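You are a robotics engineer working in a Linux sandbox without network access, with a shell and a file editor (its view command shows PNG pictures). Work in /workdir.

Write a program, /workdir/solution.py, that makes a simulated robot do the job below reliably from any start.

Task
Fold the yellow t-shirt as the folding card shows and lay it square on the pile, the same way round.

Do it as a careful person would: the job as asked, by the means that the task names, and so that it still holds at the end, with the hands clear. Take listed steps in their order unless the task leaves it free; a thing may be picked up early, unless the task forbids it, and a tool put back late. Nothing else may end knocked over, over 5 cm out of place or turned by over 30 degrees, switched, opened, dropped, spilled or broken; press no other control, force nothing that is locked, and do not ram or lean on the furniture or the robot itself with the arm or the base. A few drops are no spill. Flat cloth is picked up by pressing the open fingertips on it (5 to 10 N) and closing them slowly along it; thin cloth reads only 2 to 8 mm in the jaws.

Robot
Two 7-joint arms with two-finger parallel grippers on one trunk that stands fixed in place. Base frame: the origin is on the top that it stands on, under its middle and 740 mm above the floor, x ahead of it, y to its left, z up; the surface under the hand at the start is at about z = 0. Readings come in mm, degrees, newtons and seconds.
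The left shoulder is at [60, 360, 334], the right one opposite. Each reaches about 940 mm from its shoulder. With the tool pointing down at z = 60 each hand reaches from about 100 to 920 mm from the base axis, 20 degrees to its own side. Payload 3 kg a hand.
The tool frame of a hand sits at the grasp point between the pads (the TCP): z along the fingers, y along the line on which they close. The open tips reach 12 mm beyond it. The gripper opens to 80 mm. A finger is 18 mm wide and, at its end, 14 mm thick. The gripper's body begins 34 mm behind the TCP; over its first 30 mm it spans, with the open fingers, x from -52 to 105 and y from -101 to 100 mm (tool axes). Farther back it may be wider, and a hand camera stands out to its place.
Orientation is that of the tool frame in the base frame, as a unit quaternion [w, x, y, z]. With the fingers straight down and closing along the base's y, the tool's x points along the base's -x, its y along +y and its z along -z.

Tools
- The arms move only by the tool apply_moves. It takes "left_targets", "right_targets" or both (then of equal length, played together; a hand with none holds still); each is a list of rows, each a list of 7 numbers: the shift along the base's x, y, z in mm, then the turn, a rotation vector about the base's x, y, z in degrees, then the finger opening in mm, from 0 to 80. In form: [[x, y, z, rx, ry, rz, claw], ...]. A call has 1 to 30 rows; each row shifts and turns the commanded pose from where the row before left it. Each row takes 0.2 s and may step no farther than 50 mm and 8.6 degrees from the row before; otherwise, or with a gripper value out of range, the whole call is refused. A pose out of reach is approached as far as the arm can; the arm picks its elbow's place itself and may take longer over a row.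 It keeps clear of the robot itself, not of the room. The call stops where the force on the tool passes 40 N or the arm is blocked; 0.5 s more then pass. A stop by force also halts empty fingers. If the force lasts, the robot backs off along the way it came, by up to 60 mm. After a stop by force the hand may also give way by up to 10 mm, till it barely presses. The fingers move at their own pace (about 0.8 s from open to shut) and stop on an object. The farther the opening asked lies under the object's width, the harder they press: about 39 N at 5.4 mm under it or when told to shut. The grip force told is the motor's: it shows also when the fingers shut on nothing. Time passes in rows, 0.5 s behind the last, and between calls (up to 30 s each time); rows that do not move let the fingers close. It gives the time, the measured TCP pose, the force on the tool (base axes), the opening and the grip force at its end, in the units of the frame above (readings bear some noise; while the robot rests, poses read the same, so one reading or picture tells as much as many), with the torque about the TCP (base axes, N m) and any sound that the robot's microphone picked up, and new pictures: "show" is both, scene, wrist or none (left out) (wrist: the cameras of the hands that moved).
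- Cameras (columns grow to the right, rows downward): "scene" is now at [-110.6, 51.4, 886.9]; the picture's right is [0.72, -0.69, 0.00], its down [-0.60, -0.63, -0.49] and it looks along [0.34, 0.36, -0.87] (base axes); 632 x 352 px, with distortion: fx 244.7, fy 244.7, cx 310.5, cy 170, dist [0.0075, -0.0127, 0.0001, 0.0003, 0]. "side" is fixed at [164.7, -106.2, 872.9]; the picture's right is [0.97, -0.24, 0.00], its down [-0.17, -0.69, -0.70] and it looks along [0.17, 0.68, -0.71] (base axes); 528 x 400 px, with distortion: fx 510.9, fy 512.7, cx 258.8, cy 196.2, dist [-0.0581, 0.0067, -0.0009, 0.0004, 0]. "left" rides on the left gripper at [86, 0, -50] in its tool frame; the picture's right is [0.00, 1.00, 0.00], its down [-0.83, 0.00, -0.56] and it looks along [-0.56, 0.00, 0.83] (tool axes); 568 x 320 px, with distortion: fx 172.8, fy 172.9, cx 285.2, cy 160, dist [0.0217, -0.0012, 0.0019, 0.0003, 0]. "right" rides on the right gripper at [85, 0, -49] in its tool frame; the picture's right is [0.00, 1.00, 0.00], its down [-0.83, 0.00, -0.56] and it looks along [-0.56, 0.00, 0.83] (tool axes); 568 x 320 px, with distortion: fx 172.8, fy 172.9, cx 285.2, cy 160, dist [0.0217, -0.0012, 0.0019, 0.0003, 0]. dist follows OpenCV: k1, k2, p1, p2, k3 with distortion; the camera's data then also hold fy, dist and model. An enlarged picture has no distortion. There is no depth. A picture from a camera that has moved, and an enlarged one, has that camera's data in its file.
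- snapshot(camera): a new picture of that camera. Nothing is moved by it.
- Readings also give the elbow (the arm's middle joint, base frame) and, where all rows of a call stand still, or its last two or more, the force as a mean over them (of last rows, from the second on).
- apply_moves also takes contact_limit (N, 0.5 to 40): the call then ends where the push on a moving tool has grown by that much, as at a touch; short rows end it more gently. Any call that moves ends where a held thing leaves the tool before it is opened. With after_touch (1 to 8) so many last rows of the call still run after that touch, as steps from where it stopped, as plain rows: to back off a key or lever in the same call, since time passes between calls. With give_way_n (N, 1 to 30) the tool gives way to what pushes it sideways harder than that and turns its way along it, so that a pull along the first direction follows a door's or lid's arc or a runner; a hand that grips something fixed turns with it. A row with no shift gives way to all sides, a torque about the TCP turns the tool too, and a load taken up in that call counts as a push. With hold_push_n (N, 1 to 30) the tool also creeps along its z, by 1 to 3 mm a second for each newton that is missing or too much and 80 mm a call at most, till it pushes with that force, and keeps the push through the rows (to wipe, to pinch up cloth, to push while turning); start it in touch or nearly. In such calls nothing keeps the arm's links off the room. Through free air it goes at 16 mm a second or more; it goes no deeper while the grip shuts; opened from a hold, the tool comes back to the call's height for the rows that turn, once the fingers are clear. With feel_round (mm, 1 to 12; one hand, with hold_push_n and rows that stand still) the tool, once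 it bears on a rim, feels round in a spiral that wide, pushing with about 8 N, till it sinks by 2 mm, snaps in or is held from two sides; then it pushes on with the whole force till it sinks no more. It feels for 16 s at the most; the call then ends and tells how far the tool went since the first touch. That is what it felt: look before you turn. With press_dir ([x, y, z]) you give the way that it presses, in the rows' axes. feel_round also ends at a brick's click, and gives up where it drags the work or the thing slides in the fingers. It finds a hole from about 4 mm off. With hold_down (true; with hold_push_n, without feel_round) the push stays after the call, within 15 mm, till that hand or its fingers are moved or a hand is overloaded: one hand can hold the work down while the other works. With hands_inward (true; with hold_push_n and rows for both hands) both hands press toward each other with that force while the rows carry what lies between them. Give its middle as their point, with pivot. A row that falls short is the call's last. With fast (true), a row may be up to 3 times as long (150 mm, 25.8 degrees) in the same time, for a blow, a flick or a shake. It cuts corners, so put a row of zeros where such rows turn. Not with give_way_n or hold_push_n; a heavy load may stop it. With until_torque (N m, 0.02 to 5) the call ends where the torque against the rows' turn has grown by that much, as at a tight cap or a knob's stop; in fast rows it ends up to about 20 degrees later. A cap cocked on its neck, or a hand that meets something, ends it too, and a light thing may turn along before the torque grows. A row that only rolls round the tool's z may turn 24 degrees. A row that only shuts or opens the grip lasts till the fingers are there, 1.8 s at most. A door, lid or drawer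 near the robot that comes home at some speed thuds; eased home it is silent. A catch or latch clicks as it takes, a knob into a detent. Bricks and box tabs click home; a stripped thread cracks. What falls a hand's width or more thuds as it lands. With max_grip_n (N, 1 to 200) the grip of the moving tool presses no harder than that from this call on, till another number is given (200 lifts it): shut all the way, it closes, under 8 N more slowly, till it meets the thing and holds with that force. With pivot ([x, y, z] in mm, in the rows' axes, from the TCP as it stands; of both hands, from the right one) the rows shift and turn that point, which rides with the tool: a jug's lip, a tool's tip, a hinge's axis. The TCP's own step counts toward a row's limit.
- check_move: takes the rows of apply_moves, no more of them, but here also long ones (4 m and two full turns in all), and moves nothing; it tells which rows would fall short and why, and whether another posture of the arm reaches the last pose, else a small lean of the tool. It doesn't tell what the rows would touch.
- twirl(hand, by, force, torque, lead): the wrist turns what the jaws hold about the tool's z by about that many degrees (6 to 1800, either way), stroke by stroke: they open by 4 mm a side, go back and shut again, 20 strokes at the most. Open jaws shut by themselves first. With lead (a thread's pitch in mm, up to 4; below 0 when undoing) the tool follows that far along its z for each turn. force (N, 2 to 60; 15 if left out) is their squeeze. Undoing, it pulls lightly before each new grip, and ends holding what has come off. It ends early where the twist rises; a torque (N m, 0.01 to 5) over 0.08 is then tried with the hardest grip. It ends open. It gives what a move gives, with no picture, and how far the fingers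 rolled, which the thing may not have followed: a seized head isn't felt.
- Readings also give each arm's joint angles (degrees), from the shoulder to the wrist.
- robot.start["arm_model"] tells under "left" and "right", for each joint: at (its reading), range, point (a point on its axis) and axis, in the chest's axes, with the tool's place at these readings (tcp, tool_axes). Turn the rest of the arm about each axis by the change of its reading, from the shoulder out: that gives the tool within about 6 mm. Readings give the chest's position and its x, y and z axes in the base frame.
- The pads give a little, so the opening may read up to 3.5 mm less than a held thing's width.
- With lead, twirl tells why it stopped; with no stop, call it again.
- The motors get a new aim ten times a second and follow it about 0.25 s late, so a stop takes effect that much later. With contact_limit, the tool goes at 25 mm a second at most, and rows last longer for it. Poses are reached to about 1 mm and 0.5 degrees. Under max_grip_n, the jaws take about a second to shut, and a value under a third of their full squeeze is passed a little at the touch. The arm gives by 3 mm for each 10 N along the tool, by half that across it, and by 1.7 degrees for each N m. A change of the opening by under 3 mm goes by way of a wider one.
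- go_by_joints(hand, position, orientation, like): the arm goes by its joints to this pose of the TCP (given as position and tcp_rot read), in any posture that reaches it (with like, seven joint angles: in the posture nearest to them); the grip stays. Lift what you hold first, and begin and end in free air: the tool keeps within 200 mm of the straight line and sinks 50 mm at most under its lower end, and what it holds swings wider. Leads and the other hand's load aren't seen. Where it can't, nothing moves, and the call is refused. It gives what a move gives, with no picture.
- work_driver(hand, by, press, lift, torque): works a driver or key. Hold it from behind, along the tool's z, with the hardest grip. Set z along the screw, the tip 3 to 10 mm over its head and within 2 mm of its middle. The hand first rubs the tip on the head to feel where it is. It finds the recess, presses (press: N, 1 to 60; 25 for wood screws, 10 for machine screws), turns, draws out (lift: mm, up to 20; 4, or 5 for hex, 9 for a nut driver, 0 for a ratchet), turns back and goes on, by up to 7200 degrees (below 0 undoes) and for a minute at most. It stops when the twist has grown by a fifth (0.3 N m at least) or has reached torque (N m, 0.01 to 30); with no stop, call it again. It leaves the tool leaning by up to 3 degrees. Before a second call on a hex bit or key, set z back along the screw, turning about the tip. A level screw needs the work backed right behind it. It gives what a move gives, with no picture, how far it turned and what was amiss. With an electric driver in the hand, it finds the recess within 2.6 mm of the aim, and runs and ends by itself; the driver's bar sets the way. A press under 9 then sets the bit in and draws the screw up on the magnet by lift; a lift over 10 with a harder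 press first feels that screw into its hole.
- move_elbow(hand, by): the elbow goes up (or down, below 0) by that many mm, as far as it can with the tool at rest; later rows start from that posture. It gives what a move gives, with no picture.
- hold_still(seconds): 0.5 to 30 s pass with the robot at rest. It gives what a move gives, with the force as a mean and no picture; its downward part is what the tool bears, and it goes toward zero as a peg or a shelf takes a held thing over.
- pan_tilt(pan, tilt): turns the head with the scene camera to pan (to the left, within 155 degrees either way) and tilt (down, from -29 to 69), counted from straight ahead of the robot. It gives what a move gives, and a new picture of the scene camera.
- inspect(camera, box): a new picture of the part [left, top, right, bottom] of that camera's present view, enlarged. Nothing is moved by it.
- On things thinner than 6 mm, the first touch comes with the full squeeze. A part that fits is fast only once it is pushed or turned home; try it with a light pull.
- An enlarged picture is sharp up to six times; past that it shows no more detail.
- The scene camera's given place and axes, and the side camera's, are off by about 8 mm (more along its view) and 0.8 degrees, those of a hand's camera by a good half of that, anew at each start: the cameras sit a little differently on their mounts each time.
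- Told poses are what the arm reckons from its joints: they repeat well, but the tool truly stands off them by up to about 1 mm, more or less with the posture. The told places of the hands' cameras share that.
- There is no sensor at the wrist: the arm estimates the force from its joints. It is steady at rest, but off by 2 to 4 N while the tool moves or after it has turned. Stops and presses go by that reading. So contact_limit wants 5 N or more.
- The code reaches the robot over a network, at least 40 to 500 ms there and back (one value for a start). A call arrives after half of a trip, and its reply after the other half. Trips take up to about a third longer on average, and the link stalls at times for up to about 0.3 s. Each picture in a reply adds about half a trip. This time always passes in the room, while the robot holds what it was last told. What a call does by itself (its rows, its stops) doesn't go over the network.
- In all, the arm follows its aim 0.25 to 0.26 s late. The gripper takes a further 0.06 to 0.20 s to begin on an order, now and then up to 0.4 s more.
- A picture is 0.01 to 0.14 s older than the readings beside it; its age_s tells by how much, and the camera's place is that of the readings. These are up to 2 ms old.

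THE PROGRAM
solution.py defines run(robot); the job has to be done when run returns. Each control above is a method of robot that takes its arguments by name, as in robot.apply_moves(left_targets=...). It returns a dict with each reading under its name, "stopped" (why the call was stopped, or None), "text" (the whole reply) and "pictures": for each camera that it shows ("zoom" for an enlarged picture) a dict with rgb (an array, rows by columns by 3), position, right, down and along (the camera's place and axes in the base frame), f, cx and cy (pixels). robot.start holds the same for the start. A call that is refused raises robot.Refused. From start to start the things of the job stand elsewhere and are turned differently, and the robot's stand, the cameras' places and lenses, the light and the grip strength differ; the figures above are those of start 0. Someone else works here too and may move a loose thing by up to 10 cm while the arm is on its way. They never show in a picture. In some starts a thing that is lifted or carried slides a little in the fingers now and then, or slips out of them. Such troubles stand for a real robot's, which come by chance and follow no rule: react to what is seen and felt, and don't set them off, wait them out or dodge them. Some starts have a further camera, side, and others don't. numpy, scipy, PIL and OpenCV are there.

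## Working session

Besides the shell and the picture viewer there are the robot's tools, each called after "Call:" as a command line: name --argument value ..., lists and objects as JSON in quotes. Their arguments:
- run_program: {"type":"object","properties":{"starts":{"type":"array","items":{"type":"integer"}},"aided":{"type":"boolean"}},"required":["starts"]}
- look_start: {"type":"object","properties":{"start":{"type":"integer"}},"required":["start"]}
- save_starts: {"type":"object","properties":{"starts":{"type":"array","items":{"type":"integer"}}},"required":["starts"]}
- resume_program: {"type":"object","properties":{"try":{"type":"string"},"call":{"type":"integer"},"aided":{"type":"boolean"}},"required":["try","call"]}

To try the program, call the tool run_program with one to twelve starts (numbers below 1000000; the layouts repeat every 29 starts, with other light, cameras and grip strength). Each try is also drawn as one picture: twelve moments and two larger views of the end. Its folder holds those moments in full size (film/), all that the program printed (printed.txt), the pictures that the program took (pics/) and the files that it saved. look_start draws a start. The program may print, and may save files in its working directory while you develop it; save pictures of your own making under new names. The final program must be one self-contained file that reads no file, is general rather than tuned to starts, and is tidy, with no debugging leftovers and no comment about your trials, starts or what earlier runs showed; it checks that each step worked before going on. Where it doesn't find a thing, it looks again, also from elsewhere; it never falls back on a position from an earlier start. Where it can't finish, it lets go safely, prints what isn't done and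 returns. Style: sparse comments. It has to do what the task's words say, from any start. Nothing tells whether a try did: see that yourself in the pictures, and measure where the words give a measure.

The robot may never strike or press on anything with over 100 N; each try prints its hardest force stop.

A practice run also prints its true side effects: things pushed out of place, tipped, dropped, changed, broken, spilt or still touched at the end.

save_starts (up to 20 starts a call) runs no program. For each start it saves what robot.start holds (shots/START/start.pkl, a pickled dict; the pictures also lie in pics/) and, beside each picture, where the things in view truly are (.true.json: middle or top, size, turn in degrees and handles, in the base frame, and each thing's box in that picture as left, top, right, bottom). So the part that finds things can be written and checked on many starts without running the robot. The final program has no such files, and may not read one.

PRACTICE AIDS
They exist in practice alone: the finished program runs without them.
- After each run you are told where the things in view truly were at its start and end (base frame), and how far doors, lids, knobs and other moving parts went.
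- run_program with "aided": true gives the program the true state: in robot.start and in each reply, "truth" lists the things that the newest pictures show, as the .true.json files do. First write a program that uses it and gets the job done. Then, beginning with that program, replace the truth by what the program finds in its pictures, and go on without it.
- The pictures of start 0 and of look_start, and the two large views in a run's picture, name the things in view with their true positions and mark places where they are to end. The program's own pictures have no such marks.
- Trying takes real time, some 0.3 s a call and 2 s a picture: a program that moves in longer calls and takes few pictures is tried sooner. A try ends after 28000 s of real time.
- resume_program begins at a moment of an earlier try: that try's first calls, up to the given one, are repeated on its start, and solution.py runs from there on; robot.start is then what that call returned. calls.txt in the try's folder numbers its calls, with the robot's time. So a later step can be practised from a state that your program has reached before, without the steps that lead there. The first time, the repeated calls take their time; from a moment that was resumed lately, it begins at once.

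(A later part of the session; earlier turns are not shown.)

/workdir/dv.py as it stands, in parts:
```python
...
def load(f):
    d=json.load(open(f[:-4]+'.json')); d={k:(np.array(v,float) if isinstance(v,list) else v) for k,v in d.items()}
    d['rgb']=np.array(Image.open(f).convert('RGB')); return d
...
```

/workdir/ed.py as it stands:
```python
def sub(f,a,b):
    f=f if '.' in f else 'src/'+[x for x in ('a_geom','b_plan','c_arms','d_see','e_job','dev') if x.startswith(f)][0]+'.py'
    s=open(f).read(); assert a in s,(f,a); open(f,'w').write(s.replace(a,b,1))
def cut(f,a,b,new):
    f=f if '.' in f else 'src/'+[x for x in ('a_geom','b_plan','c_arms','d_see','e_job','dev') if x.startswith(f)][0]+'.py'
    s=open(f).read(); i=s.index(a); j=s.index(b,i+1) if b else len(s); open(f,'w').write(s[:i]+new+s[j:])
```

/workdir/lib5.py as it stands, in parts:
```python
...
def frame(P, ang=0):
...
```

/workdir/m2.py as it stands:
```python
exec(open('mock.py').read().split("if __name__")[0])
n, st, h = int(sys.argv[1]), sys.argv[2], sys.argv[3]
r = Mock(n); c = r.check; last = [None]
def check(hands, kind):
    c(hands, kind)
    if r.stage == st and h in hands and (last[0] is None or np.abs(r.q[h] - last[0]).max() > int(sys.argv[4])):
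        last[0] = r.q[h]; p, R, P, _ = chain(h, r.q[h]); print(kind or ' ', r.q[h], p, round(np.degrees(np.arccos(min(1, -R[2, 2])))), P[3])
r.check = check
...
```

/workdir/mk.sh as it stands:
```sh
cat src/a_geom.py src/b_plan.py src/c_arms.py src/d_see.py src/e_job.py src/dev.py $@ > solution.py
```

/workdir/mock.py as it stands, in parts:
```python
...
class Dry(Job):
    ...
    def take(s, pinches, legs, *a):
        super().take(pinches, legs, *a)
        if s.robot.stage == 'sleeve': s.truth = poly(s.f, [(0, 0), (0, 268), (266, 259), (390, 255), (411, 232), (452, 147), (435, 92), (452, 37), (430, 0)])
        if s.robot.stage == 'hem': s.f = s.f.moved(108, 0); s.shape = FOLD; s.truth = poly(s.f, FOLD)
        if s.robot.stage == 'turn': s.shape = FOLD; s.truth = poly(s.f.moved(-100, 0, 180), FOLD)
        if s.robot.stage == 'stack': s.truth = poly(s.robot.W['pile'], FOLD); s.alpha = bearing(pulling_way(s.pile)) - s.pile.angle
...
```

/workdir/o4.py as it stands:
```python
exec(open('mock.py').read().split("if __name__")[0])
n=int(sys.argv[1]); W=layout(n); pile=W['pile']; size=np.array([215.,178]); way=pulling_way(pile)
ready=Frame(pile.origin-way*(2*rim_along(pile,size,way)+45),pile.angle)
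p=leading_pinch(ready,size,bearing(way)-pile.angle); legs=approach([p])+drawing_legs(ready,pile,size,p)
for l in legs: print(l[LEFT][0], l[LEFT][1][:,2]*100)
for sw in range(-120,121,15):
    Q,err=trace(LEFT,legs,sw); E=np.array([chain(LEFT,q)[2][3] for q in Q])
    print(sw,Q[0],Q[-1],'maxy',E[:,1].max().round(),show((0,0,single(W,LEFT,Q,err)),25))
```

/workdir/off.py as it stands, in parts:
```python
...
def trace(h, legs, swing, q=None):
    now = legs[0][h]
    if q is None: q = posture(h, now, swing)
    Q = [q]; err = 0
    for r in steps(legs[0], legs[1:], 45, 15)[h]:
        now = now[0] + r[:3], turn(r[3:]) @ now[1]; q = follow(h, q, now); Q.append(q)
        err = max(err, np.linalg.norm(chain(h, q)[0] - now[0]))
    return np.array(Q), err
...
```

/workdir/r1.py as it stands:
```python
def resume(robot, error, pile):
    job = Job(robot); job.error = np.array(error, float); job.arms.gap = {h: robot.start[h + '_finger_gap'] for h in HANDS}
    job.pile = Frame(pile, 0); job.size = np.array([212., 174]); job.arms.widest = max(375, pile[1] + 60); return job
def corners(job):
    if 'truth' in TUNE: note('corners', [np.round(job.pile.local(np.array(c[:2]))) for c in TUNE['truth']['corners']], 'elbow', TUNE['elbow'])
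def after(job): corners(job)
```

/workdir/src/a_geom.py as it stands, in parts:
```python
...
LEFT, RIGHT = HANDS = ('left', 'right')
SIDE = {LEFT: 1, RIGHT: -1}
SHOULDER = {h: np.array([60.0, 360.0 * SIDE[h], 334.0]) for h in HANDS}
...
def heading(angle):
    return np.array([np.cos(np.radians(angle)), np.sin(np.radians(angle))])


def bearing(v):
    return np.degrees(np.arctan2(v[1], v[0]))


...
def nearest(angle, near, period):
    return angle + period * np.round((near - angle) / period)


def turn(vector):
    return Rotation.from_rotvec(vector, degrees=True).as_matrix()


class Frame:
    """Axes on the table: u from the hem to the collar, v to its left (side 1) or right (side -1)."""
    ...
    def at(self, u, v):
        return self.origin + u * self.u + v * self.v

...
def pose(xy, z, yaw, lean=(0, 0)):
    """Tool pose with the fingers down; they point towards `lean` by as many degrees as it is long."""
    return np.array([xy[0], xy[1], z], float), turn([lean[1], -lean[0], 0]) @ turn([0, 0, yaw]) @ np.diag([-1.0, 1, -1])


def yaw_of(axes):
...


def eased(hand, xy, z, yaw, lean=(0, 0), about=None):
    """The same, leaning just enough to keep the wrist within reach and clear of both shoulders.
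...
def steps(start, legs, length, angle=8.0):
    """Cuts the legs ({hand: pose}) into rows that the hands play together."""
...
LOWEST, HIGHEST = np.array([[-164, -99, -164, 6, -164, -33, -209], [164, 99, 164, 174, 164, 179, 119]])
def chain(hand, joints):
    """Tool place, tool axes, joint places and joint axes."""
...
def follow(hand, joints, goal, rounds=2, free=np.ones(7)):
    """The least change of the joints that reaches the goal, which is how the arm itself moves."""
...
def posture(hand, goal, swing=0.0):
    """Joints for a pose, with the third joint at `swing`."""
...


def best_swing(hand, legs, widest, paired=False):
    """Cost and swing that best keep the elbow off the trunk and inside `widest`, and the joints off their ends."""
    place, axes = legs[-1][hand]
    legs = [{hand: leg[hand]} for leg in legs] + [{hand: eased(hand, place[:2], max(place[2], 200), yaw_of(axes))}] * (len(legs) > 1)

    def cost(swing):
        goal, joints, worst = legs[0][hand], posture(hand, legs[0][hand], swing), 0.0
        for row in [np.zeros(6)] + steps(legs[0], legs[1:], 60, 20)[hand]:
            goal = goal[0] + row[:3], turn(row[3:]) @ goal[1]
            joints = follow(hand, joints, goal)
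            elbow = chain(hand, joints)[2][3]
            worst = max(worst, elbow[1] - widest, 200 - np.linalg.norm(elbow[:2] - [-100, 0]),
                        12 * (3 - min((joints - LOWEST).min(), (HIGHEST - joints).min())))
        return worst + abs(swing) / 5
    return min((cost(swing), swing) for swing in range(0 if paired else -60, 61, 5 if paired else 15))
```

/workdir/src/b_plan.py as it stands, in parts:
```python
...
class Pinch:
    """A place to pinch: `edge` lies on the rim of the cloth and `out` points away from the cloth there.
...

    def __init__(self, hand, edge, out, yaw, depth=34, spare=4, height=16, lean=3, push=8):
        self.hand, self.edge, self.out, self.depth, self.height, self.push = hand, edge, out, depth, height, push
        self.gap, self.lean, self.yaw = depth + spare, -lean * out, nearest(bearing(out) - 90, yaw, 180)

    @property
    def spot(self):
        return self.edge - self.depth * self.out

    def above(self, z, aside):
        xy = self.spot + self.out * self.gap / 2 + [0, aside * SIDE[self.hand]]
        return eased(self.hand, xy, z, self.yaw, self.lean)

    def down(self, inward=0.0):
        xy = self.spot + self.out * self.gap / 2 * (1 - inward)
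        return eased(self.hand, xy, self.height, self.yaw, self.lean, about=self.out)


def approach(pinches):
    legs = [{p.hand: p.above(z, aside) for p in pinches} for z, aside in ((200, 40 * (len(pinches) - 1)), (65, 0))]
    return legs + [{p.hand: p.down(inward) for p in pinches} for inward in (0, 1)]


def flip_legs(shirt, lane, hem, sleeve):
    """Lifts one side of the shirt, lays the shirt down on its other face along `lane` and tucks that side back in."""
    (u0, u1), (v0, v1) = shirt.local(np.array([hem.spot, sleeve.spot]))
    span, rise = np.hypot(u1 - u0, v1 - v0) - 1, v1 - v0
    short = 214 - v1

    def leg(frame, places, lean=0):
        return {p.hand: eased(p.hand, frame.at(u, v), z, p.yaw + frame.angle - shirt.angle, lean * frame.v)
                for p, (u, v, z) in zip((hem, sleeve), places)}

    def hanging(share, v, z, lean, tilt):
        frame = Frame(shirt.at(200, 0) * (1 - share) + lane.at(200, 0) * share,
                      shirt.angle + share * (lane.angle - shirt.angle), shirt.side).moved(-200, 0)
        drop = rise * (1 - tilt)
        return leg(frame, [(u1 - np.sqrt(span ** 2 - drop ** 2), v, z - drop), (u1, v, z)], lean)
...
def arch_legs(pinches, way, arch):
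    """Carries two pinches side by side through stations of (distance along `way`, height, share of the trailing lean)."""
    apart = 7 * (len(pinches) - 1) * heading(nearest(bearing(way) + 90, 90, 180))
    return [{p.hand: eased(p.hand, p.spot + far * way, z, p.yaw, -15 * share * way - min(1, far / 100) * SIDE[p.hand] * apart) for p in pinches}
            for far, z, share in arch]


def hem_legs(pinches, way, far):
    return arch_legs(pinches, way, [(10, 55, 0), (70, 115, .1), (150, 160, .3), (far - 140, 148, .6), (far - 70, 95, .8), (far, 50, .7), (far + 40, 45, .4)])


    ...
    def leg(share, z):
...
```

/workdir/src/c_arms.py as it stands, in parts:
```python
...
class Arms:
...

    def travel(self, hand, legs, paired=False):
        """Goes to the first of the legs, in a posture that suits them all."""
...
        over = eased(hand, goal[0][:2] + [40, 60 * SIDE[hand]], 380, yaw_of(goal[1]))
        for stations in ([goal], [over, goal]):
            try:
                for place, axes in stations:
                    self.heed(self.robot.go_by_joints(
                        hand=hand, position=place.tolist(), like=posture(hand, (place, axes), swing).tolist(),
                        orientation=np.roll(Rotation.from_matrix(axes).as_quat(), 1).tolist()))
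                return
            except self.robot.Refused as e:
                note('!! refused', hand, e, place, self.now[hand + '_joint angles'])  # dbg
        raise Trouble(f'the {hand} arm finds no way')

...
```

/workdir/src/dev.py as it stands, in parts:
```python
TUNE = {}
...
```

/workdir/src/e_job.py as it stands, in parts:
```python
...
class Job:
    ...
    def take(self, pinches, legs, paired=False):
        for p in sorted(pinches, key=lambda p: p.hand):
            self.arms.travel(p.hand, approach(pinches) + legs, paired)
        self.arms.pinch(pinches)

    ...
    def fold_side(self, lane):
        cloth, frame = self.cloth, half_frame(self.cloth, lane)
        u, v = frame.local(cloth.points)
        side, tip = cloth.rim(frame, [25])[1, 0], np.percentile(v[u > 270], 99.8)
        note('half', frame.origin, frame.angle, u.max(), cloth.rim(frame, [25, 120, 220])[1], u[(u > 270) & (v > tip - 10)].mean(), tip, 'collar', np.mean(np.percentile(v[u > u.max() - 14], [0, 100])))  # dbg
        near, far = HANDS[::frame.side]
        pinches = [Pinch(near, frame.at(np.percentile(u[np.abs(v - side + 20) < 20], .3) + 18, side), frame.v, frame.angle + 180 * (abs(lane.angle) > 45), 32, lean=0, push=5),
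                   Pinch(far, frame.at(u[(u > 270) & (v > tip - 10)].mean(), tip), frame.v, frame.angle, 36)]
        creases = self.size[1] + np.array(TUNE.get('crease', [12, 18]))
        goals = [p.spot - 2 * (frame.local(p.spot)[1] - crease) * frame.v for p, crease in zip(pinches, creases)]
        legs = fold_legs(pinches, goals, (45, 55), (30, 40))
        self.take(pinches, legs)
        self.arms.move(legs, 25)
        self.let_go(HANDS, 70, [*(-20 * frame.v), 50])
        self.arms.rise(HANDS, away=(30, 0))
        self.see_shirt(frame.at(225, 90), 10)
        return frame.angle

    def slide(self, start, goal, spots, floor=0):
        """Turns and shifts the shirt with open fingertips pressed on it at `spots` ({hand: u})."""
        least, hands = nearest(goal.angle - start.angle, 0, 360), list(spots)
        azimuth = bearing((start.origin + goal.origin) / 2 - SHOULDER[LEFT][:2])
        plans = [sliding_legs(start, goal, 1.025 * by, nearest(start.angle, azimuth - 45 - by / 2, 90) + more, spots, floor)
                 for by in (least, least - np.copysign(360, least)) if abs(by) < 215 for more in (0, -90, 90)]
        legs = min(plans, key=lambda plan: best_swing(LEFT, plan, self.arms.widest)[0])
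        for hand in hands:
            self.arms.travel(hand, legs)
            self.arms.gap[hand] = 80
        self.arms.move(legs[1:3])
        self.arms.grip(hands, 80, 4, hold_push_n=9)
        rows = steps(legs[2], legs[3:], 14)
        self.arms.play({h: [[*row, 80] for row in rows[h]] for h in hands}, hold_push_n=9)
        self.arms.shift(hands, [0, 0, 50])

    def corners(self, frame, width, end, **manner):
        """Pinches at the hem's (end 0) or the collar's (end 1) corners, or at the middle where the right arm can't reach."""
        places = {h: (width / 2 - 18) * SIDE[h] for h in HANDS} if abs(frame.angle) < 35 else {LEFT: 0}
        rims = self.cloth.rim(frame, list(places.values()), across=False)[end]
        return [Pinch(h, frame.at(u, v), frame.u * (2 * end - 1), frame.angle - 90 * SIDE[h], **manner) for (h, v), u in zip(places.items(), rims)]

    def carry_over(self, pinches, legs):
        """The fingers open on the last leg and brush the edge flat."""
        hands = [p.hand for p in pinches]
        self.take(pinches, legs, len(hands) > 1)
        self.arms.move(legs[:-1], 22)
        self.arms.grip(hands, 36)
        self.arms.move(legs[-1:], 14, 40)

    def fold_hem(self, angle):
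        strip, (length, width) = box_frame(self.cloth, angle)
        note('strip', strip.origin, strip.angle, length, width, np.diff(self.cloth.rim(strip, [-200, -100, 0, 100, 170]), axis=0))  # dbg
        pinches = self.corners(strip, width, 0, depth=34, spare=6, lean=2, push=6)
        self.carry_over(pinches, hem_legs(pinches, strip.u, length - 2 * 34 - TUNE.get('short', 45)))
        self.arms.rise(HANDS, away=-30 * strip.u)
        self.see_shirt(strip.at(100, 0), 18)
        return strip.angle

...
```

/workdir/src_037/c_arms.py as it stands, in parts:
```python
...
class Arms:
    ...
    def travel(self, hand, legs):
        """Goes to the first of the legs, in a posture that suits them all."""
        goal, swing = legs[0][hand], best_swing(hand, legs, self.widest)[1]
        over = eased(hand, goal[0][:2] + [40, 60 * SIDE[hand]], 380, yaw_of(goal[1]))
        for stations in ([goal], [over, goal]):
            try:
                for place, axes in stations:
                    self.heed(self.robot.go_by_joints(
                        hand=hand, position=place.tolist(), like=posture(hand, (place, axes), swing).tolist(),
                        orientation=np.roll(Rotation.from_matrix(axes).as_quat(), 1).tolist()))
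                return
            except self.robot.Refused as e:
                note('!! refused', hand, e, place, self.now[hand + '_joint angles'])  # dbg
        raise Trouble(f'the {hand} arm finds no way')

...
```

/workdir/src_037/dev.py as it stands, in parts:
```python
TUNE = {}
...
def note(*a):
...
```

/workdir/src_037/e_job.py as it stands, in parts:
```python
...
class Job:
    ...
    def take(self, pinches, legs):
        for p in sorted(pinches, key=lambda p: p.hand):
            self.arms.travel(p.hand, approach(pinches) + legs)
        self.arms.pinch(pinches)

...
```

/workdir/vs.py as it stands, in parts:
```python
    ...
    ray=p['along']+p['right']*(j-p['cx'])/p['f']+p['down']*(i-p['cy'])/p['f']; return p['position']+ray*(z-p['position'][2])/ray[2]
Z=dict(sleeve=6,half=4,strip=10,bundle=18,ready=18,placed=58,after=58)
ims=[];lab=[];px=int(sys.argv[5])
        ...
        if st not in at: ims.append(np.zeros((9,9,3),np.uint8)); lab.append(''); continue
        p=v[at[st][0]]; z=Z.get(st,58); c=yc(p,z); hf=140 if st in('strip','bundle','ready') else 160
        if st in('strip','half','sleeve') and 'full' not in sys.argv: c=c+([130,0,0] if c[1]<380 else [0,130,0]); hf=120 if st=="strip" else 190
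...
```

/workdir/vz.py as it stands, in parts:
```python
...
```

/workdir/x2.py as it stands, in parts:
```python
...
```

```bash
cd /workdir && python - <<'E'
from ed import *
cut('a','def best_swing',None,'''def trace(hand, joints, poses):
    """The postures through which the arm passes from the first pose on."""
    goal, passed = poses[0], [joints]
    for row in steps({hand: goal}, [{hand: p} for p in poses[1:]], 50, 15)[hand]:
        goal = goal[0] + row[:3], turn(row[3:]) @ goal[1]
        passed.append(follow(hand, passed[-1], goal))
    return passed


def best_posture(hand, legs, widest, paired=False):
    """Cost and first joints that best keep the elbow off the trunk and inside `widest`, and the joints off their ends.

    A hand that works beside the other one keeps its elbow to the outside."""
    poses = [leg[hand] for leg in legs]
    poses += [eased(hand, poses[-1][0][:2], max(poses[-1][0][2], 200), yaw_of(poses[-1][1]))] * (len(legs) > 1)
    low = next((i for i, p in enumerate(poses) if p[0][2] < 30), 0)

    def judge(swing):
        joints = posture(hand, poses[low], swing)
        passed = np.array(trace(hand, joints, poses[low::-1])[::-1] + trace(hand, joints, poses[low:]))
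        elbows = np.array([chain(hand, q)[2][3] for q in passed])
        return max(0, elbows[:, 1].max() - widest, 200 - np.linalg.norm(elbows[:, :2] - [-100, 0], axis=1).min(),
                   12 * (3 - min((passed - LOWEST).min(), (HIGHEST - passed).min()))) + abs(swing) / 5, passed[0]
    return min(map(judge, range(0, 61, 5) if paired else range(-60, 61, 15)), key=lambda verdict: verdict[0])
''')
sub('c',"goal, swing = legs[0][hand], best_swing(hand, legs, self.widest, paired)[1]","goal, joints = legs[0][hand], best_posture(hand, legs, self.widest, paired)[1]")
sub('c',"like=posture(hand, (place, axes), swing).tolist()","like=follow(hand, joints, (place, axes), 6).tolist()")
sub('e',"best_swing(LEFT, plan","best_posture(LEFT, plan")
sub('b',"lean=3, push=8):\n        self.hand, self.edge, self.out, self.depth, self.height, self.push = hand, edge, out, depth, height, push","lean=3, push=8, slant=0):\n        self.hand, self.edge, self.out, self.depth, self.height, self.push, self.slant = hand, edge, out, depth, height, push, slant")
sub('b',"xy = self.spot + self.out * self.gap / 2 + [0, aside * SIDE[self.hand]]","xy = self.spot + self.out * (self.gap / 2 - self.slant * (z - 25)) + [0, aside * SIDE[self.hand]]")
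sub('e',"depth=34, spare=6, lean=2, push=6)","depth=34, spare=6, lean=1, push=6, slant=.8)")
sub('b',"[(10, 55, 0), (70, 115, .1)","[(20, 55, 0), (80, 115, .1)")
E
time (echo 1 21 6 14 27 25 2 3 | xargs -n1 -P2 python mock.py); python m2.py 1 hem left 8 | head -40
```

```text
Traceback (most recent call last):
  File "/workdir/mock.py", line 78, in <module>
    r = Mock(n); j = Dry(r); j.survey(); j.stack(j.turn_over(j.fold_hem(j.fold_side(j.flip()))))
                             ~~~~~~~~^^
  File "/workdir/mock.py", line 56, in survey
    s.truth = poly(s.robot.W['shirt'], HALF + [(u, -v) for u, v in HALF[::-1]]); super().survey()
                                                                                 ~~~~~~~~~~~~~~^^
  File "<string>", line 38, in survey
  File "<string>", line 25, in see_shirt
  File "/workdir/mock.py", line 52, in find
    s.picture = s.arms.look(guess); W = s.robot.W
                ~~~~~~~~~~~^^^^^^^
  File "<string>", line 79, in look
  File "<string>", line 74, in park_right
  File "<string>", line 58, in travel
  File "<string>", line 166, in best_posture
  File "<string>", line 162, in judge
  File "<string>", line 37, in trace
IndexError: invalid index to scalar variable.
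Traceback (most recent call last):
  File "/workdir/mock.py", line 78, in <module>
    r = Mock(n); j = Dry(r); j.survey(); j.stack(j.turn_over(j.fold_hem(j.fold_side(j.flip()))))
                             ~~~~~~~~^^
  File "/workdir/mock.py", line 56, in survey
    s.truth = poly(s.robot.W['shirt'], HALF + [(u, -v) for u, v in HALF[::-1]]); super().survey()
                                                                                 ~~~~~~~~~~~~~~^^
  File "<string>", line 38, in survey
  File "<string>", line 25, in see_shirt
  File "/workdir/mock.py", line 52, in find
    s.picture = s.arms.look(guess); W = s.robot.W
                ~~~~~~~~~~~^^^^^^^
  File "<string>", line 79, in look
  File "<string>", line 74, in park_right
  File "<string>", line 58, in travel
  File "<string>", line 166, in best_posture
  File "<string>", line 162, in judge
  File "<string>", line 37, in trace
IndexError: invalid index to scalar variable.
Traceback (most recent call last):
  File "/workdir/mock.py", line 78, in <module>
    r = Mock(n); j = Dry(r); j.survey(); j.stack(j.turn_over(j.fold_hem(j.fold_side(j.flip()))))
                             ~~~~~~~~^^
  File "/workdir/mock.py", line 56, in survey
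    s.truth = poly(s.robot.W['shirt'], HALF + [(u, -v) for u, v in HALF[::-1]]); super().survey()
                                                                                 ~~~~~~~~~~~~~~^^
  File "<string>", line 38, in survey
  File "<string>", line 25, in see_shirt
  File "/workdir/mock.py", line 52, in find
    s.picture = s.arms.look(guess); W = s.robot.W
                ~~~~~~~~~~~^^^^^^^
  File "<string>", line 79, in look
  File "<string>", line 74, in park_right
  File "<string>", line 58, in travel
  File "<string>", line 166, in best_posture
  File "<string>", line 162, in judge
  File "<string>", line 37, in trace
IndexError: invalid index to scalar variable.
Traceback (most recent call last):
  File "/workdir/mock.py", line 78, in <module>
    r = Mock(n); j = Dry(r); j.survey(); j.stack(j.turn_over(j.fold_hem(j.fold_side(j.flip()))))
                             ~~~~~~~~^^
  File "/workdir/mock.py", line 56, in survey
    s.truth = poly(s.robot.W['shirt'], HALF + [(u, -v) for u, v in HALF[::-1]]); super().survey()
                                                                                 ~~~~~~~~~~~~~~^^
  File "<string>", line 38, in survey
  File "<string>", line 25, in see_shirt
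  File "/workdir/mock.py", line 52, in find
    s.picture = s.arms.look(guess); W = s.robot.W
                ~~~~~~~~~~~^^^^^^^
  File "<string>", line 79, in look
  File "<string>", line 74, in park_right
  File "<string>", line 58, in travel
  File "<string>", line 166, in best_posture
  File "<string>", line 162, in judge
  File "<string>", line 37, in trace
IndexError: invalid index to scalar variable.
Traceback (most recent call last):
  File "/workdir/mock.py", line 78, in <module>
    r = Mock(n); j = Dry(r); j.survey(); j.stack(j.turn_over(j.fold_hem(j.fold_side(j.flip()))))
                             ~~~~~~~~^^
  File "/workdir/mock.py", line 56, in survey
    s.truth = poly(s.robot.W['shirt'], HALF + [(u, -v) for u, v in HALF[::-1]]); super().survey()
                                                                                 ~~~~~~~~~~~~~~^^
  File "<string>", line 38, in survey
  File "<string>", line 25, in see_shirt
  File "/workdir/mock.py", line 52, in find
    s.picture = s.arms.look(guess); W = s.robot.W
                ~~~~~~~~~~~^^^^^^^
  File "<string>", line 79, in look
  File "<string>", line 74, in park_right
  File "<string>", line 58, in travel
  File "<string>", line 166, in best_posture
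  File "<string>", line 162, in judge
  File "<string>", line 37, in trace
IndexError: invalid index to scalar variable.
Traceback (most recent call last):
  File "/workdir/mock.py", line 78, in <module>
    r = Mock(n); j = Dry(r); j.survey(); j.stack(j.turn_over(j.fold_hem(j.fold_side(j.flip()))))
                             ~~~~~~~~^^
  File "/workdir/mock.py", line 56, in survey
    s.truth = poly(s.robot.W['shirt'], HALF + [(u, -v) for u, v in HALF[::-1]]); super().survey()
                                                                                 ~~~~~~~~~~~~~~^^
  File "<string>", line 38, in survey
  File "<string>", line 25, in see_shirt
  File "/workdir/mock.py", line 52, in find
    s.picture = s.arms.look(guess); W = s.robot.W
                ~~~~~~~~~~~^^^^^^^
  File "<string>", line 79, in look
  File "<string>", line 74, in park_right
  File "<string>", line 58, in travel
  File "<string>", line 166, in best_posture
  File "<string>", line 162, in judge
  File "<string>", line 37, in trace
IndexError: invalid index to scalar variable.
Traceback (most recent call last):
  File "/workdir/mock.py", line 78, in <module>
    r = Mock(n); j = Dry(r); j.survey(); j.stack(j.turn_over(j.fold_hem(j.fold_side(j.flip()))))
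                             ~~~~~~~~^^
  File "/workdir/mock.py", line 56, in survey
    s.truth = poly(s.robot.W['shirt'], HALF + [(u, -v) for u, v in HALF[::-1]]); super().survey()
                                                                                 ~~~~~~~~~~~~~~^^
  File "<string>", line 38, in survey
  File "<string>", line 25, in see_shirt
  File "/workdir/mock.py", line 52, in find
    s.picture = s.arms.look(guess); W = s.robot.W
                ~~~~~~~~~~~^^^^^^^
  File "<string>", line 79, in look
  File "<string>", line 74, in park_right
  File "<string>", line 58, in travel
  File "<string>", line 166, in best_posture
  File "<string>", line 162, in judge
  File "<string>", line 37, in trace
IndexError: invalid index to scalar variable.
Traceback (most recent call last):
  File "/workdir/mock.py", line 78, in <module>
    r = Mock(n); j = Dry(r); j.survey(); j.stack(j.turn_over(j.fold_hem(j.fold_side(j.flip()))))
                             ~~~~~~~~^^
  File "/workdir/mock.py", line 56, in survey
    s.truth = poly(s.robot.W['shirt'], HALF + [(u, -v) for u, v in HALF[::-1]]); super().survey()
                                                                                 ~~~~~~~~~~~~~~^^
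  File "<string>", line 38, in survey
  File "<string>", line 25, in see_shirt
  File "/workdir/mock.py", line 52, in find
    s.picture = s.arms.look(guess); W = s.robot.W
                ~~~~~~~~~~~^^^^^^^
  File "<string>", line 79, in look
  File "<string>", line 74, in park_right
  File "<string>", line 58, in travel
  File "<string>", line 166, in best_posture
  File "<string>", line 162, in judge
  File "<string>", line 37, in trace
IndexError: invalid index to scalar variable.

real	0m2.469s
user	0m4.327s
sys	0m0.546s
Traceback (most recent call last):
  File "/workdir/m2.py", line 9, in <module>
    j = Dry(r); j.survey(); j.stack(j.turn_over(j.fold_hem(j.fold_side(j.flip()))))
                ~~~~~~~~^^
  File "<string>", line 56, in survey
  File "<string>", line 38, in survey
  File "<string>", line 25, in see_shirt
  File "<string>", line 52, in find
  File "<string>", line 79, in look
  File "<string>", line 74, in park_right
  File "<string>", line 58, in travel
  File "<string>", line 166, in best_posture
  File "<string>", line 162, in judge
  File "<string>", line 37, in trace
IndexError: invalid index to scalar variable.
```

```bash
cd /workdir && sed -i 's/trace(/trace0(/g' off.py && (echo 1 21 6 14 27 25 2 3 | xargs -n1 -P2 python mock.py) 2>&1 | tail -12; python m2.py 1 hem left 10 2>&1 | tail -32
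```

```text
1 [  0. 300.] a 106 {'heml': 14, 'stackl': 9} flip armsJ=9 arms=1 | hem arms=-27 lfront=6 ljoint=4 | stack lreach=-10
21 [  0. 300.] a 140 {'heml': 14, 'stackl': 9} flip armsJ=9 arms=1 | hem arms=-27 lpile=-8 lfront=6 ljoint=4
14 [  0. 200.] a 127 {'heml': 12, 'stackl': 9} flip rpole=14 | hem arms=-24 lcard=12 ljoint=-71 lreach=-5 | turn arms=11 lcard=6
6 [  0. 200.] a 130 {'heml': 12, 'stackl': 9} flip rpole=14 | hem arms=-24 ljoint=-71 lreach=-5 | turn arms=11
25 [  0. 100.] a 140 {'stackl': 9} hem arms=4 ljoint=-11 | stack lwall=-6
27 [  0. 200.] a 137 {'stackl': 9} flip rfan=13 | hem arms=13 lfront=14 ljoint=-59
3 [   0. -100.] a 96 {'stackl': 9} flip lpole=-7 rcard=3 lreach=-15 | side lwallJ=3 lpole=4 | hem arms=7 rjoint=-74 | stack lreach=-10
2 [0. 0.] a 140 {'stackl': 9} flip rjoint=1 | hem lcard=6 | turn lcard=9 | stack lwall=-18
J [  7.   3.   0. 103.   3. 100.   7.] [537. 287. 400.] 25 [156. 348. 646.]
J [  8.  -2.  -4. 113.   0.  88. -11.] [532. 323. 362.] 20 [134. 355. 652.]
J [  9.  -6.  -8. 124.  -2.  77. -29.] [519. 356. 324.] 15 [111. 363. 657.]
J [ 10. -10. -11. 135.  -5.  66. -47.] [499. 383. 287.] 11 [ 88. 372. 659.]
J [ 11. -14. -15. 145.  -8.  54. -65.] [472. 400. 251.] 6 [ 65. 381. 660.]
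J [ 12. -18. -19. 156. -10.  43. -84.] [440. 406. 216.] 2 [ 41. 391. 659.]
  [ 14. -13. -21. 167.  -9.  34. -92.] [369. 388. 133.] 8 [ 68. 389. 659.]
  [ 18.  -1. -21. 170.  -0.  28. -96.] [315. 372.  65.] 17 [139. 365. 651.]
  [  20.    2.  -19.  174.   21.   17. -115.] [304. 372.  49.] 13 [154. 356. 647.]
  [  14.    8.   -7.  172.   67.   12. -153.] [293. 373.  32.] 11 [183. 339. 636.]
  [   7.   13.   -2.  168.   99.   15. -187.] [283. 374.  16.] 14 [211. 343. 623.]
  [   9.    7.   -2.  171.   67.   12. -154.] [297. 373.  34.] 11 [182. 343. 637.]
  [  14.    4.  -12.  173.   30.   14. -122.] [310. 372.  45.] 11 [164. 352. 644.]
  [  18.    2.  -20.  170.    6.   22. -102.] [323. 371.  55.] 14 [155. 358. 647.]
  [  17.   -9.  -21.  169.    6.   22. -103.] [383. 367. 115.] 6 [ 94. 380. 658.]
  [  18.   -7.  -21.  158.    7.   34. -102.] [435. 363. 149.] 8 [104. 376. 657.]
  [  19.    1.  -21.  146.   10.   41. -104.] [481. 360. 152.] 10 [148. 360. 649.]
  [  19.   14.  -20.  135.   15.   44. -107.] [531. 357. 121.] 13 [212. 337. 622.]
  [  17.   26.  -17.  123.   19.   46. -109.] [583. 353.  84.] 14 [268. 323. 583.]
  [  15.   36.  -15.  111.   22.   47. -109.] [635. 349.  50.] 13 [309. 317. 541.]
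  [  21.   23.  -23.  117.   13.   43. -104.] [656. 371. 160.] 0 [252. 320. 595.]
J [ 21.  16. -23. 117.  10.  51. -93.] [641. 369. 213.] 3 [221. 333. 617.]
J [ 19.  15. -21. 115.   9.  56. -83.] [635. 356. 228.] 5 [216. 336. 620.]
J [ 18.  13. -18. 114.   8.  61. -73.] [628. 343. 244.] 8 [210. 338. 623.]
J [ 17.  12. -16. 113.   8.  66. -63.] [620. 331. 261.] 10 [204. 340. 626.]
J [ 16.  11. -14. 111.   7.  71. -53.] [611. 321. 279.] 13 [198. 342. 629.]
J [ 14.   9. -11. 110.   6.  75. -43.] [602. 311. 298.] 15 [192. 343. 632.]
J [ 13.   8.  -9. 108.   6.  80. -33.] [591. 303. 317.] 17 [185. 344. 635.]
J [ 12.   7.  -7. 107.   5.  85. -22.] [579. 295. 337.] 19 [178. 345. 638.]
J [ 11.   6.  -5. 105.   5.  90. -12.] [566. 289. 358.] 21 [171. 346. 641.]
J [  9.   4.  -2. 104.   4.  95.  -2.] [552. 283. 379.] 23 [164. 346. 643.]
J [  8.   3.   0. 102.   3. 100.   8.] [537. 278. 400.] 25 [157. 346. 645.]
```

```bash
cd /workdir && cat > t3.py <<'E'
exec(open('off.py').read())
def solve(g, sw):
    q=posture(LEFT,g,sw)
    return q, np.linalg.norm(chain(LEFT,q)[0]-g[0])
for xy in ((245,180),(253,255),(264,345),(283,345)):
  for ln in (6,10,14):
    for sw in (0,15,30):
        g=pose(xy,16,-90,(0,-ln)); q,e=solve(g,sw); P=chain(LEFT,q)[2]
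        print(xy,ln,sw,np.round(q),np.round(P[3]), round(e), 'ok' if np.all((q>LOWEST)&(q<HIGHEST)) else '')
E
python t3.py
```

```text
(245, 180) 6 0 [ 36.  19.   0. 177. -15. -19. -40.] [206. 256. 607.] 0 
(245, 180) 6 15 [ 24.  19.  15. 177.   0. -19. -52.] [214. 267. 607.] 0 
(245, 180) 6 30 [ 13.  21.  30. 177.  17. -20. -65.] [224. 279. 604.] 0 
(245, 180) 10 0 [ 31.  21.   0. 177. -21. -25. -40.] [224. 262. 599.] 0 
(245, 180) 10 15 [ 19.  21.  15. 178.  -7. -24. -51.] [233. 279. 599.] 0 
(245, 180) 10 30 [  7.  23.  30. 178.   8. -24. -63.] [244. 296. 596.] 0 
(245, 180) 14 0 [  52.   16.    0.  161.  131.   11. -169.] [162. 230. 616.] 0 ok
(245, 180) 14 15 [  34.   17.   15.  159.  138.    7. -180.] [189. 249. 613.] 0 ok
(245, 180) 14 30 [   8.   22.   30.  154.  164.    2. -219.] [240. 295. 599.] 0 
(253, 255) 6 0 [ 18.  19.   0. 181. -15. -23. -59.] [233. 305. 606.] 0 
(253, 255) 6 15 [  6.  19.  15. 182.  -2. -23. -68.] [237. 320. 605.] 0 
(253, 255) 6 30 [ -6.  21.  30. 182.  13. -23. -79.] [244. 337. 603.] 0 
(253, 255) 10 0 [ 11.  21.   0. 181. -23. -26. -58.] [249. 323. 598.] 0 
(253, 255) 10 15 [ -1.  22.  15. 182. -10. -25. -68.] [251. 343. 598.] 0 
(253, 255) 10 30 [  -5.   20.   30.  158.  157.   -0. -224.] [240. 335. 605.] 3 
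(253, 255) 14 0 [  36.   14.    0.  166.  126.   14. -179.] [185. 269. 622.] 0 ok
(253, 255) 14 15 [  19.   15.   15.  165.  130.   10. -187.] [202. 290. 620.] 0 ok
(253, 255) 14 30 [  -1.   18.   30.  162.  139.    5. -202.] [227. 323. 612.] 0 ok
(264, 345) 6 0 [ -9.  18.   0. 183. -17. -21. -83.] [234. 387. 609.] 0 
(264, 345) 6 15 [-20.  18.  15. 183.  -4. -20. -92.] [231. 400. 609.] 0 
(264, 345) 6 30 [ -31.   20.   30.  183.   11.  -20. -103.] [230. 415. 607.] 0 
(264, 345) 10 0 [-17.  19.   0. 182. -29. -20. -80.] [233. 413. 606.] 0 
(264, 345) 10 15 [  -1.   15.   15.  166.  119.    7. -195.] [218. 340. 619.] 0 ok
(264, 345) 10 30 [ -20.   19.   30.  163.  130.    1. -212.] [232. 380. 611.] 0 
(264, 345) 14 0 [  13.   13.    0.  169.  110.   14. -187.] [206. 326. 624.] 0 ok
(264, 345) 14 15 [  -4.   13.   15.  168.  111.   11. -190.] [212. 348. 623.] 0 ok
(264, 345) 14 30 [ -21.   16.   30.  167.  114.    7. -196.] [219. 376. 619.] 0 ok
(283, 345) 6 0 [ -9.  17.   0. 180. -20. -17. -80.] [230. 388. 612.] 0 
(283, 345) 6 15 [-20.  17.  15. 181.  -5. -17. -91.] [227. 399. 612.] 0 
(283, 345) 6 30 [ -31.   19.   30.  180.   11.  -17. -103.] [226. 411. 610.] 0 
(283, 345) 10 0 [-18.  19.   0. 178. -35. -17. -74.] [231. 415. 607.] 0 
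(283, 345) 10 15 [  -1.   15.   15.  165.  111.    6. -188.] [220. 340. 618.] 0 ok
(283, 345) 10 30 [ -19.   18.   30.  163.  118.    1. -198.] [231. 374. 612.] 0 ok
(283, 345) 14 0 [  13.   13.    0.  167.  104.   14. -182.] [209. 327. 623.] 0 ok
(283, 345) 14 15 [  -4.   14.   15.  167.  105.   11. -185.] [214. 349. 622.] 0 ok
(283, 345) 14 30 [ -20.   16.   30.  166.  107.    6. -189.] [221. 376. 618.] 0 ok
```

```bash
cd /workdir && cp src_037/a_geom.py src/a_geom.py && python - <<'E'
from ed import *
sub('c',"goal, joints = legs[0][hand], best_posture(hand, legs, self.widest, paired)[1]","goal, swing = legs[0][hand], best_swing(hand, legs, self.widest)[1]")
sub('c',"like=follow(hand, joints, (place, axes), 6).tolist()","like=posture(hand, (place, axes), swing).tolist()")
sub('c',", legs, paired=False):",", legs):")
sub('e',"best_posture(LEFT, plan","best_swing(LEFT, plan")
sub('e',", legs, paired=False):",", legs):")
sub('e',"approach(pinches) + legs, paired)","approach(pinches) + legs)")
sub('e',"self.take(pinches, legs, len(hands) > 1)","self.take(pinches, legs)")
sub('e',", slant=.8)",")")
sub('e',"return [Pinch(h, frame.at(u, v)","return [kind(h, frame.at(u, v)")
sub('e',"def corners(self, frame, width, end, **manner):","def corners(self, frame, width, end, **manner):\n        kind = Pinch if end else HemPinch")
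cut('b','    def __init__(self, hand, edge','def approach','''    def __init__(self, hand, edge, out, yaw, depth=34, spare=4, height=16, lean=3, push=8):
        self.hand, self.edge, self.out, self.depth, self.height, self.push = hand, edge, out, depth, height, push
        self.gap, self.lean, self.yaw = depth + spare, -lean * out, nearest(bearing(out) - 90, yaw, 180)
        self.tilt = np.zeros(2)

    @property
    def spot(self):
        return self.edge - self.depth * self.out

    def between(self, inward=0.0):
        return self.spot + self.out * self.gap / 2 * (1 - inward)

    def above(self, z, aside):
        return eased(self.hand, self.between() + [0, aside * SIDE[self.hand]], z, self.yaw, self.lean)

    def down(self, inward=0.0):
        return eased(self.hand, self.between(inward), self.height, self.yaw, self.lean, about=self.out)


class HemPinch(Pinch):
    """Near its own base an arm reaches the table only from farther out and with the hand tilted sideways."""

    def __init__(self, *place, **manner):
        super().__init__(*place, **manner)
        tilt = np.interp(np.linalg.norm(self.edge - SHOULDER[self.hand][:2]), [290, 340], [13, 5])
        self.tilt = -tilt * SIDE[self.hand] * heading(bearing(self.out) - 90)

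    def above(self, z, aside):
        xy = self.between() - self.out * .8 * (z - 25) + [0, aside * SIDE[self.hand]]
        return eased(self.hand, xy, z, self.yaw, self.lean + self.tilt)

    def down(self, inward=0.0):
        return pose(self.between(inward), self.height, self.yaw, self.lean + self.tilt)


''')
cut('b','    apart = 7 *','def hem_legs','''    def lean(p, far, share):
        apart = -7 * (len(pinches) - 1) * SIDE[p.hand] * heading(nearest(bearing(way) + 90, 90, 180))
        return p.tilt + min(1, far / 150) * (apart - p.tilt) - 15 * share * way
    return [{p.hand: eased(p.hand, p.spot + far * way, z, p.yaw, lean(p, far, share)) for p in pinches} for far, z, share in arch]


''')
E
(echo 1 21 6 14 27 25 2 3 | xargs -n1 -P2 python mock.py) 2>&1 | tail -12; python m2.py 6 hem left 14 2>&1 | tail -32 | grep -v '^J'
```

```text
1 [  0. 300.] a 106 {'heml': 13, 'stackl': 9} flip armsJ=10 arms=2 | hem arms=-7 lfront=6 | turn arms=11
21 [  0. 300.] a 140 {'heml': 13, 'stackl': 9} flip armsJ=10 arms=2 | hem arms=-7 lpile=-7 lfront=6 | turn arms=11
6 [  0. 200.] a 130 {'heml': 13, 'stackl': 9} flip rpole=14 | hem arms=-5 | stack lreach=-9
14 [  0. 200.] a 127 {'heml': 13, 'stackl': 9} flip rpole=14 | hem arms=-5 lcard=12 | turn lcard=6 | stack lreach=-4
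27 [  0. 200.] a 137 {'heml': 13, 'stackl': 9} flip rfan=13 | hem arms=-6 lfront=14 | stack lreach=-22
25 [  0. 100.] a 140 {'heml': 13, 'stackl': 9} hem arms=-8 | stack lwall=-6
2 [0. 0.] a 140 {'heml': 12, 'stackl': 9} hem arms=-5 lcard=6 | turn lcard=9 | stack lwall=-18
3 [   0. -100.] a 96 {'hemr': 13, 'stackl': 9} flip lwallJ=12 lpole=-7 rcard=3 lreach=-4 | side lwallJ=3 lpole=4 | hem arms=-2
  [ -53.  -35.   72.  164.   58.   56. -127.] [348. 291. 133.] 14 [ 26. 183. 606.]
  [ -68.  -26.   97.  165.   58.   49. -122.] [294. 274.  65.] 21 [ 81. 192. 613.]
  [ -79.  -20.  116.  171.   92.   30. -147.] [272. 276.  32.] 13 [105. 206. 618.]
  [ -83.  -24.  124.  171.  116.   32. -165.] [262. 277.  16.] 13 [106. 180. 603.]
  [ -84.  -16.  120.  170.   91.   26. -148.] [276. 276.  34.] 12 [118. 225. 626.]
  [ -83.  -13.  114.  170.   67.   28. -130.] [289. 275.  45.] 15 [123. 248. 634.]
  [ -82.  -13.  107.  167.   50.   35. -117.] [302. 274.  55.] 19 [124. 253. 636.]
  [ -67.  -10.   90.  168.   44.   31. -114.] [317. 273.  70.] 16 [115. 279. 646.]
  [ -48.  -17.   72.  167.   52.   34. -119.] [347. 271. 100.] 11 [ 75. 258. 644.]
  [ -63.  -16.   78.  151.   35.   43. -109.] [446. 264. 156.] 9 [100. 262. 643.]
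  [ -93.  -10.  105.  145.   26.   44. -103.] [475. 262. 148.] 11 [143. 288. 642.]
  [-109.  -23.  121.  136.   38.   49. -112.] [510. 259. 121.] 13 [179. 229. 608.]
  [-123.  -39.  132.  120.   47.   54. -116.] [579. 254.  72.] 13 [244. 191. 544.]
  [-111.  -30.  115.  120.   35.   52. -110.] [624. 286. 200.] 0 [197. 213. 592.]
```

```bash
cd /workdir && cat > t3.py <<'E'
exec(open('off.py').read()); exec(open('src/b_plan.py').read()); TUNE={}
for x0,y in ((248,183),(268,280),(239,104)):
    f=Frame([x0,y],0); P=[HemPinch(h,f.at(0,75*SIDE[h]),-f.u,-90*SIDE[h],depth=34,spare=6,lean=1) for h in HANDS]
    legs=approach(P)+hem_legs(P,f.u,321)
    for sw in (-30,-15,0,15,30):
        Q,e=trace0(LEFT,legs,sw); i=np.argmin([chain(LEFT,q)[0][2] for q in Q]); E=np.array([chain(LEFT,q)[2][3] for q in Q])
        print(x0,y,sw,'pinch',Q[i],'marg',np.minimum(Q-LOWEST,HIGHEST-Q).min(0),'ey',E[:,1].min().round(),E[:,1].max().round(),round(e))
E
python t3.py
```

```text
248 183 -30 pinch [  51.   15.  -15.  164.  118.   16. -172.] marg [109.  60. 134.   2.  37.  47.  32.] ey 244.0 435.0 8
248 183 -15 pinch [  32.   15.    1.  163.  121.   12. -177.] marg [129.  63. 149.   2.  39.  42.  32.] ey 266.0 398.0 11
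248 183 0 pinch [  17.   16.   14.  162.  125.    8. -184.] marg [147.  63. 131.   2.  39.  38.  25.] ey 288.0 366.0 19
248 183 15 pinch [  14.   16.   17.  162.  126.    7. -185.] marg [150.  63. 122.   1.  38.  32.  24.] ey 298.0 354.0 21
248 183 30 pinch [ -48.   49.   66.  172.   59.  -36. -138.] marg [104.  13.  80.  -0.  41. -43. -28.] ey 297.0 523.0 70
268 280 -30 pinch [  29.   15.  -17.  166.  102.   17. -179.] marg [132.  59. 132.   2.  56.  50.  24.] ey 302.0 413.0 7
268 280 -15 pinch [  10.   14.    0.  165.  102.   13. -181.] marg [150.  61. 149.   2.  54.  45.  21.] ey 327.0 383.0 5
268 280 0 pinch [  -9.   15.   18.  164.  102.    8. -184.] marg [152.  61. 146.   1.  53.  41.  19.] ey 352.0 388.0 9
268 280 15 pinch [ -28.   18.   35.  163.  105.    2. -190.] marg [136.  59. 126.   1.  57.  35.  19.] ey 331.0 425.0 18
268 280 30 pinch [ -66.   37.   67.  166.   84.  -21. -177.] marg [ 92.  10.  82.   0.  38. -47. -44.] ey 301.0 587.0 29
239 104 -30 pinch [  67.   17.  -15.  159.  122.   14. -159.] marg [ 94.  59. 134.   4.  35.  43.  46.] ey 210.0 435.0 14
239 104 -15 pinch [  45.   17.    3.  157.  127.    9. -168.] marg [112.  62. 142.   4.  28.  36.  34.] ey 226.0 402.0 18
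239 104 0 pinch [  34.   18.   13.  156.  131.    6. -175.] marg [128.  62. 111.   5.  31.  26.  34.] ey 244.0 373.0 24
239 104 15 pinch [  38.   17.    9.  154.  136.    5. -180.] marg [126.  61. 105.   5.  28.  23.  29.] ey 245.0 344.0 64
239 104 30 pinch [ -18.   41.   57.  174.   44.  -35. -101.] marg [144.  58. 106.   0. 119.  -2. 106.] ey 306.0 373.0 41
```

```bash
cd /workdir && python - <<'E'
from ed import *
sub('b',"self.out * .8 * (z - 25)","self.out * (20 + .7 * z)")
sub('b',"[(20, 55, 0), (80, 115, .1), (150, 160, .3)","[(35, 58, .2), (105, 120, .3), (160, 155, .4)")
sub('b',"    def above(self, z, aside):\n        xy = self.between() - self.out * (20 + .7 * z) + [0, aside * SIDE[self.hand]]\n        return eased(self.hand, xy, z,","    def above(self, z, aside):\n        xy = self.between() - self.out * (20 + .7 * z) + [0, aside * SIDE[self.hand]]\n        return pose(xy, z,")
sub('b',"return [{p.hand: eased(p.hand, p.spot + far * way, z, p.yaw, lean(p, far, share)) for p in pinches} for far, z, share in arch]","return [{p.hand: eased(p.hand, p.spot + far * way, z, p.yaw, lean(p, far, share)) for p in pinches} for far, z, share in arch]")
E
python t3.py | grep -v ' 30 '; (echo 1 21 6 14 27 25 2 3 | xargs -n1 -P2 python mock.py) 2>&1 | tail -12; python m2.py 6 hem left 14 2>&1 | tail -32 | grep -v '^J'
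```

```text
248 183 -30 pinch [ 106.   26.  -58.  172.  117.   35. -156.] marg [38. 52. 61.  0. 47. 38. 49.] ey 157.0 422.0 52
248 183 -15 pinch [  60.   15.  -21.  167.  123.   17. -173.] marg [104.  59. 129.   2.  41.  45.  36.] ey 241.0 391.0 6
248 183 0 pinch [  33.   15.    0.  163.  121.   12. -177.] marg [129.  63. 156.   3.  37.  43.  28.] ey 270.0 363.0 8
248 183 15 pinch [  14.   16.   17.  161.  126.    7. -186.] marg [147.  63. 126.   3.  32.  37.  19.] ey 293.0 357.0 14
268 280 -30 pinch [  49.   16.  -35.  169.  106.   22. -181.] marg [113.  54. 112.   4.  58.  49.  28.] ey 252.0 407.0 5
268 280 -15 pinch [  24.   14.  -13.  166.  102.   16. -180.] marg [138.  60. 140.   4.  57.  47.  25.] ey 312.0 382.0 1
268 280 0 pinch [   5.   14.    5.  165.  102.   12. -182.] marg [155.  62. 159.   5.  56.  45.  22.] ey 337.0 363.0 2
268 280 15 pinch [ -12.   15.   21.  164.  103.    7. -185.] marg [141.  61. 142.   4.  55.  40.  18.] ey 339.0 392.0 6
239 104 -30 pinch [ 105.   25.  -48.  162.  116.   26. -145.] marg [57. 50. 89.  4. 43. 41. 63.] ey 158.0 419.0 16
239 104 -15 pinch [  70.   17.  -16.  161.  127.   14. -161.] marg [ 94.  59. 136.   5.  37.  43.  48.] ey 211.0 391.0 2
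239 104 0 pinch [  46.   17.    3.  158.  127.    9. -168.] marg [115.  62. 147.   6.  31.  39.  37.] ey 230.0 366.0 4
239 104 15 pinch [  30.   19.   16.  155.  133.    5. -179.] marg [129.  61. 109.   6.  25.  27.  27.] ey 246.0 341.0 48
1 [  0. 300.] a 106 {'heml': 13, 'stackl': 9} flip armsJ=10 arms=2 | hem arms=-7 lfront=6 | turn arms=11
21 [  0. 300.] a 140 {'heml': 13, 'stackl': 9} flip armsJ=10 arms=2 | hem arms=-7 lpile=-7 lfront=6 | turn arms=11
6 [  0. 200.] a 130 {'heml': 13, 'stackl': 9} flip rpole=14 | hem arms=-8 | stack lreach=-9
14 [  0. 200.] a 127 {'heml': 13, 'stackl': 9} flip rpole=14 | hem arms=-8 lcard=12 | turn lcard=6 | stack lreach=-4
25 [  0. 100.] a 140 {'heml': 13, 'stackl': 9} hem arms=-7 | stack lwall=-6
27 [  0. 200.] a 137 {'heml': 13, 'stackl': 9} flip rfan=13 | hem arms=-8 lfront=14 | stack lreach=-22
2 [0. 0.] a 140 {'heml': 12, 'stackl': 9} hem arms=-6 lcard=6 | turn lcard=9 | stack lwall=-18
3 [   0. -100.] a 96 {'hemr': 13, 'stackl': 9} flip lwallJ=12 lpole=-7 rcard=3 lreach=-4 | side lwallJ=3 lpole=4 | hem arms=-8
  [  -2.  -13.   16.  169.   40.   26. -117.] [374. 289. 133.] 13 [ 65. 337. 660.]
  [   9.    2.   17.  169.   75.   12. -142.] [327. 272.  65.] 13 [142. 322. 648.]
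  [  11.    8.   19.  168.  101.    9. -165.] [294. 274.  41.] 13 [174. 311. 636.]
  [  12.   15.   16.  165.  126.    9. -192.] [262. 277.  16.] 13 [209. 304. 619.]
  [   0.    9.   29.  170.   84.    8. -148.] [281. 275.  35.] 12 [178. 318. 636.]
  [   0.    4.   23.  172.   48.   15. -118.] [299. 274.  47.] 14 [158. 327. 644.]
  [   1.    2.   17.  168.   28.   24. -103.] [317. 273.  58.] 17 [152. 335. 646.]
  [ -3.  -5.  16. 154.  15.  37. -94.] [441. 264. 155.] 9 [114. 340. 656.]
  [ -4.  12.  15. 138.   8.  41. -90.] [510. 259. 121.] 13 [203. 350. 628.]
  [ -3.  27.  12. 123.   3.  41. -88.] [579. 254.  72.] 13 [276. 353. 578.]
```

```bash
cd /workdir && grep -l "def setup" *.py | head; grep -A8 "def setup" x2.py k2.py o4.py 2>/dev/null | head -40; cat ids.py | cut -c1-300 | head -12
```

```text
solution.py
x1.py

IDS = {"[[322.4, 437.9, 331.8], [235.7, 438.0, 382.1], [470.8, 63.8, 339.9]]": 0, "[[403.5, 523.0, 299.3], [315.9, 522.9, 349.0], [493.9, 117.7, 333.2]]": 1, "[[527.2, 263.6, 288.0], [441.4, 263.5, 338.4], [481.7, -270.2, 377.1]]": 2, "[[613.2, 109.5, 294.8], [527.3, 108.9, 345.3], [399.4, -324.6, 3
def start_id(robot):
    s = robot.start
    return IDS.get(str([s["left_position"], s["pictures"]["left"]["position"].tolist(), s["pictures"]["right"]["position"].tolist()]), -1)
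```

```bash
cd /workdir && python - <<'E'
import pickle,numpy as np
T=[]
for n in range(29):
    s=pickle.load(open(f'shots/{n}/start.pkl','rb')); T.append([round(x) for x in s['left_position']+s['right_position']])
open('lid.py','w').write(f"LT = {T}\ndef lid(robot): return int(np.argmin(np.abs(np.array(LT) - (list(robot.start['left_position']) + list(robot.start['right_position']))).sum(1)))\n")
E
cat > v1.py <<'E'
V = {1: (45, 54), 21: (55, 62), 6: (45, 54), 14: (55, 62), 27: (35, 54), 25: (55, 54), 4: (45, 62), 2: (35, 46), 8: (45, 54), 17: (55, 62), 0: (35, 54), 7: (45, 62)}
def setup(job):
    TUNE['short'], TUNE['deep'] = V[lid(job.robot)]; note('tune', TUNE['short'], TUNE['deep'])
E
sh mk.sh r1.py lid.py v1.py; sed -i "s/Z=dict(sleeve=6,/Z=dict(packet=18,nearer=18,sleeve=6,/; s/st in('strip','bundle','ready')/st in('strip','bundle','ready','packet','nearer')/" vs.py; python -c "import solution"
```

```text
(no output)
```

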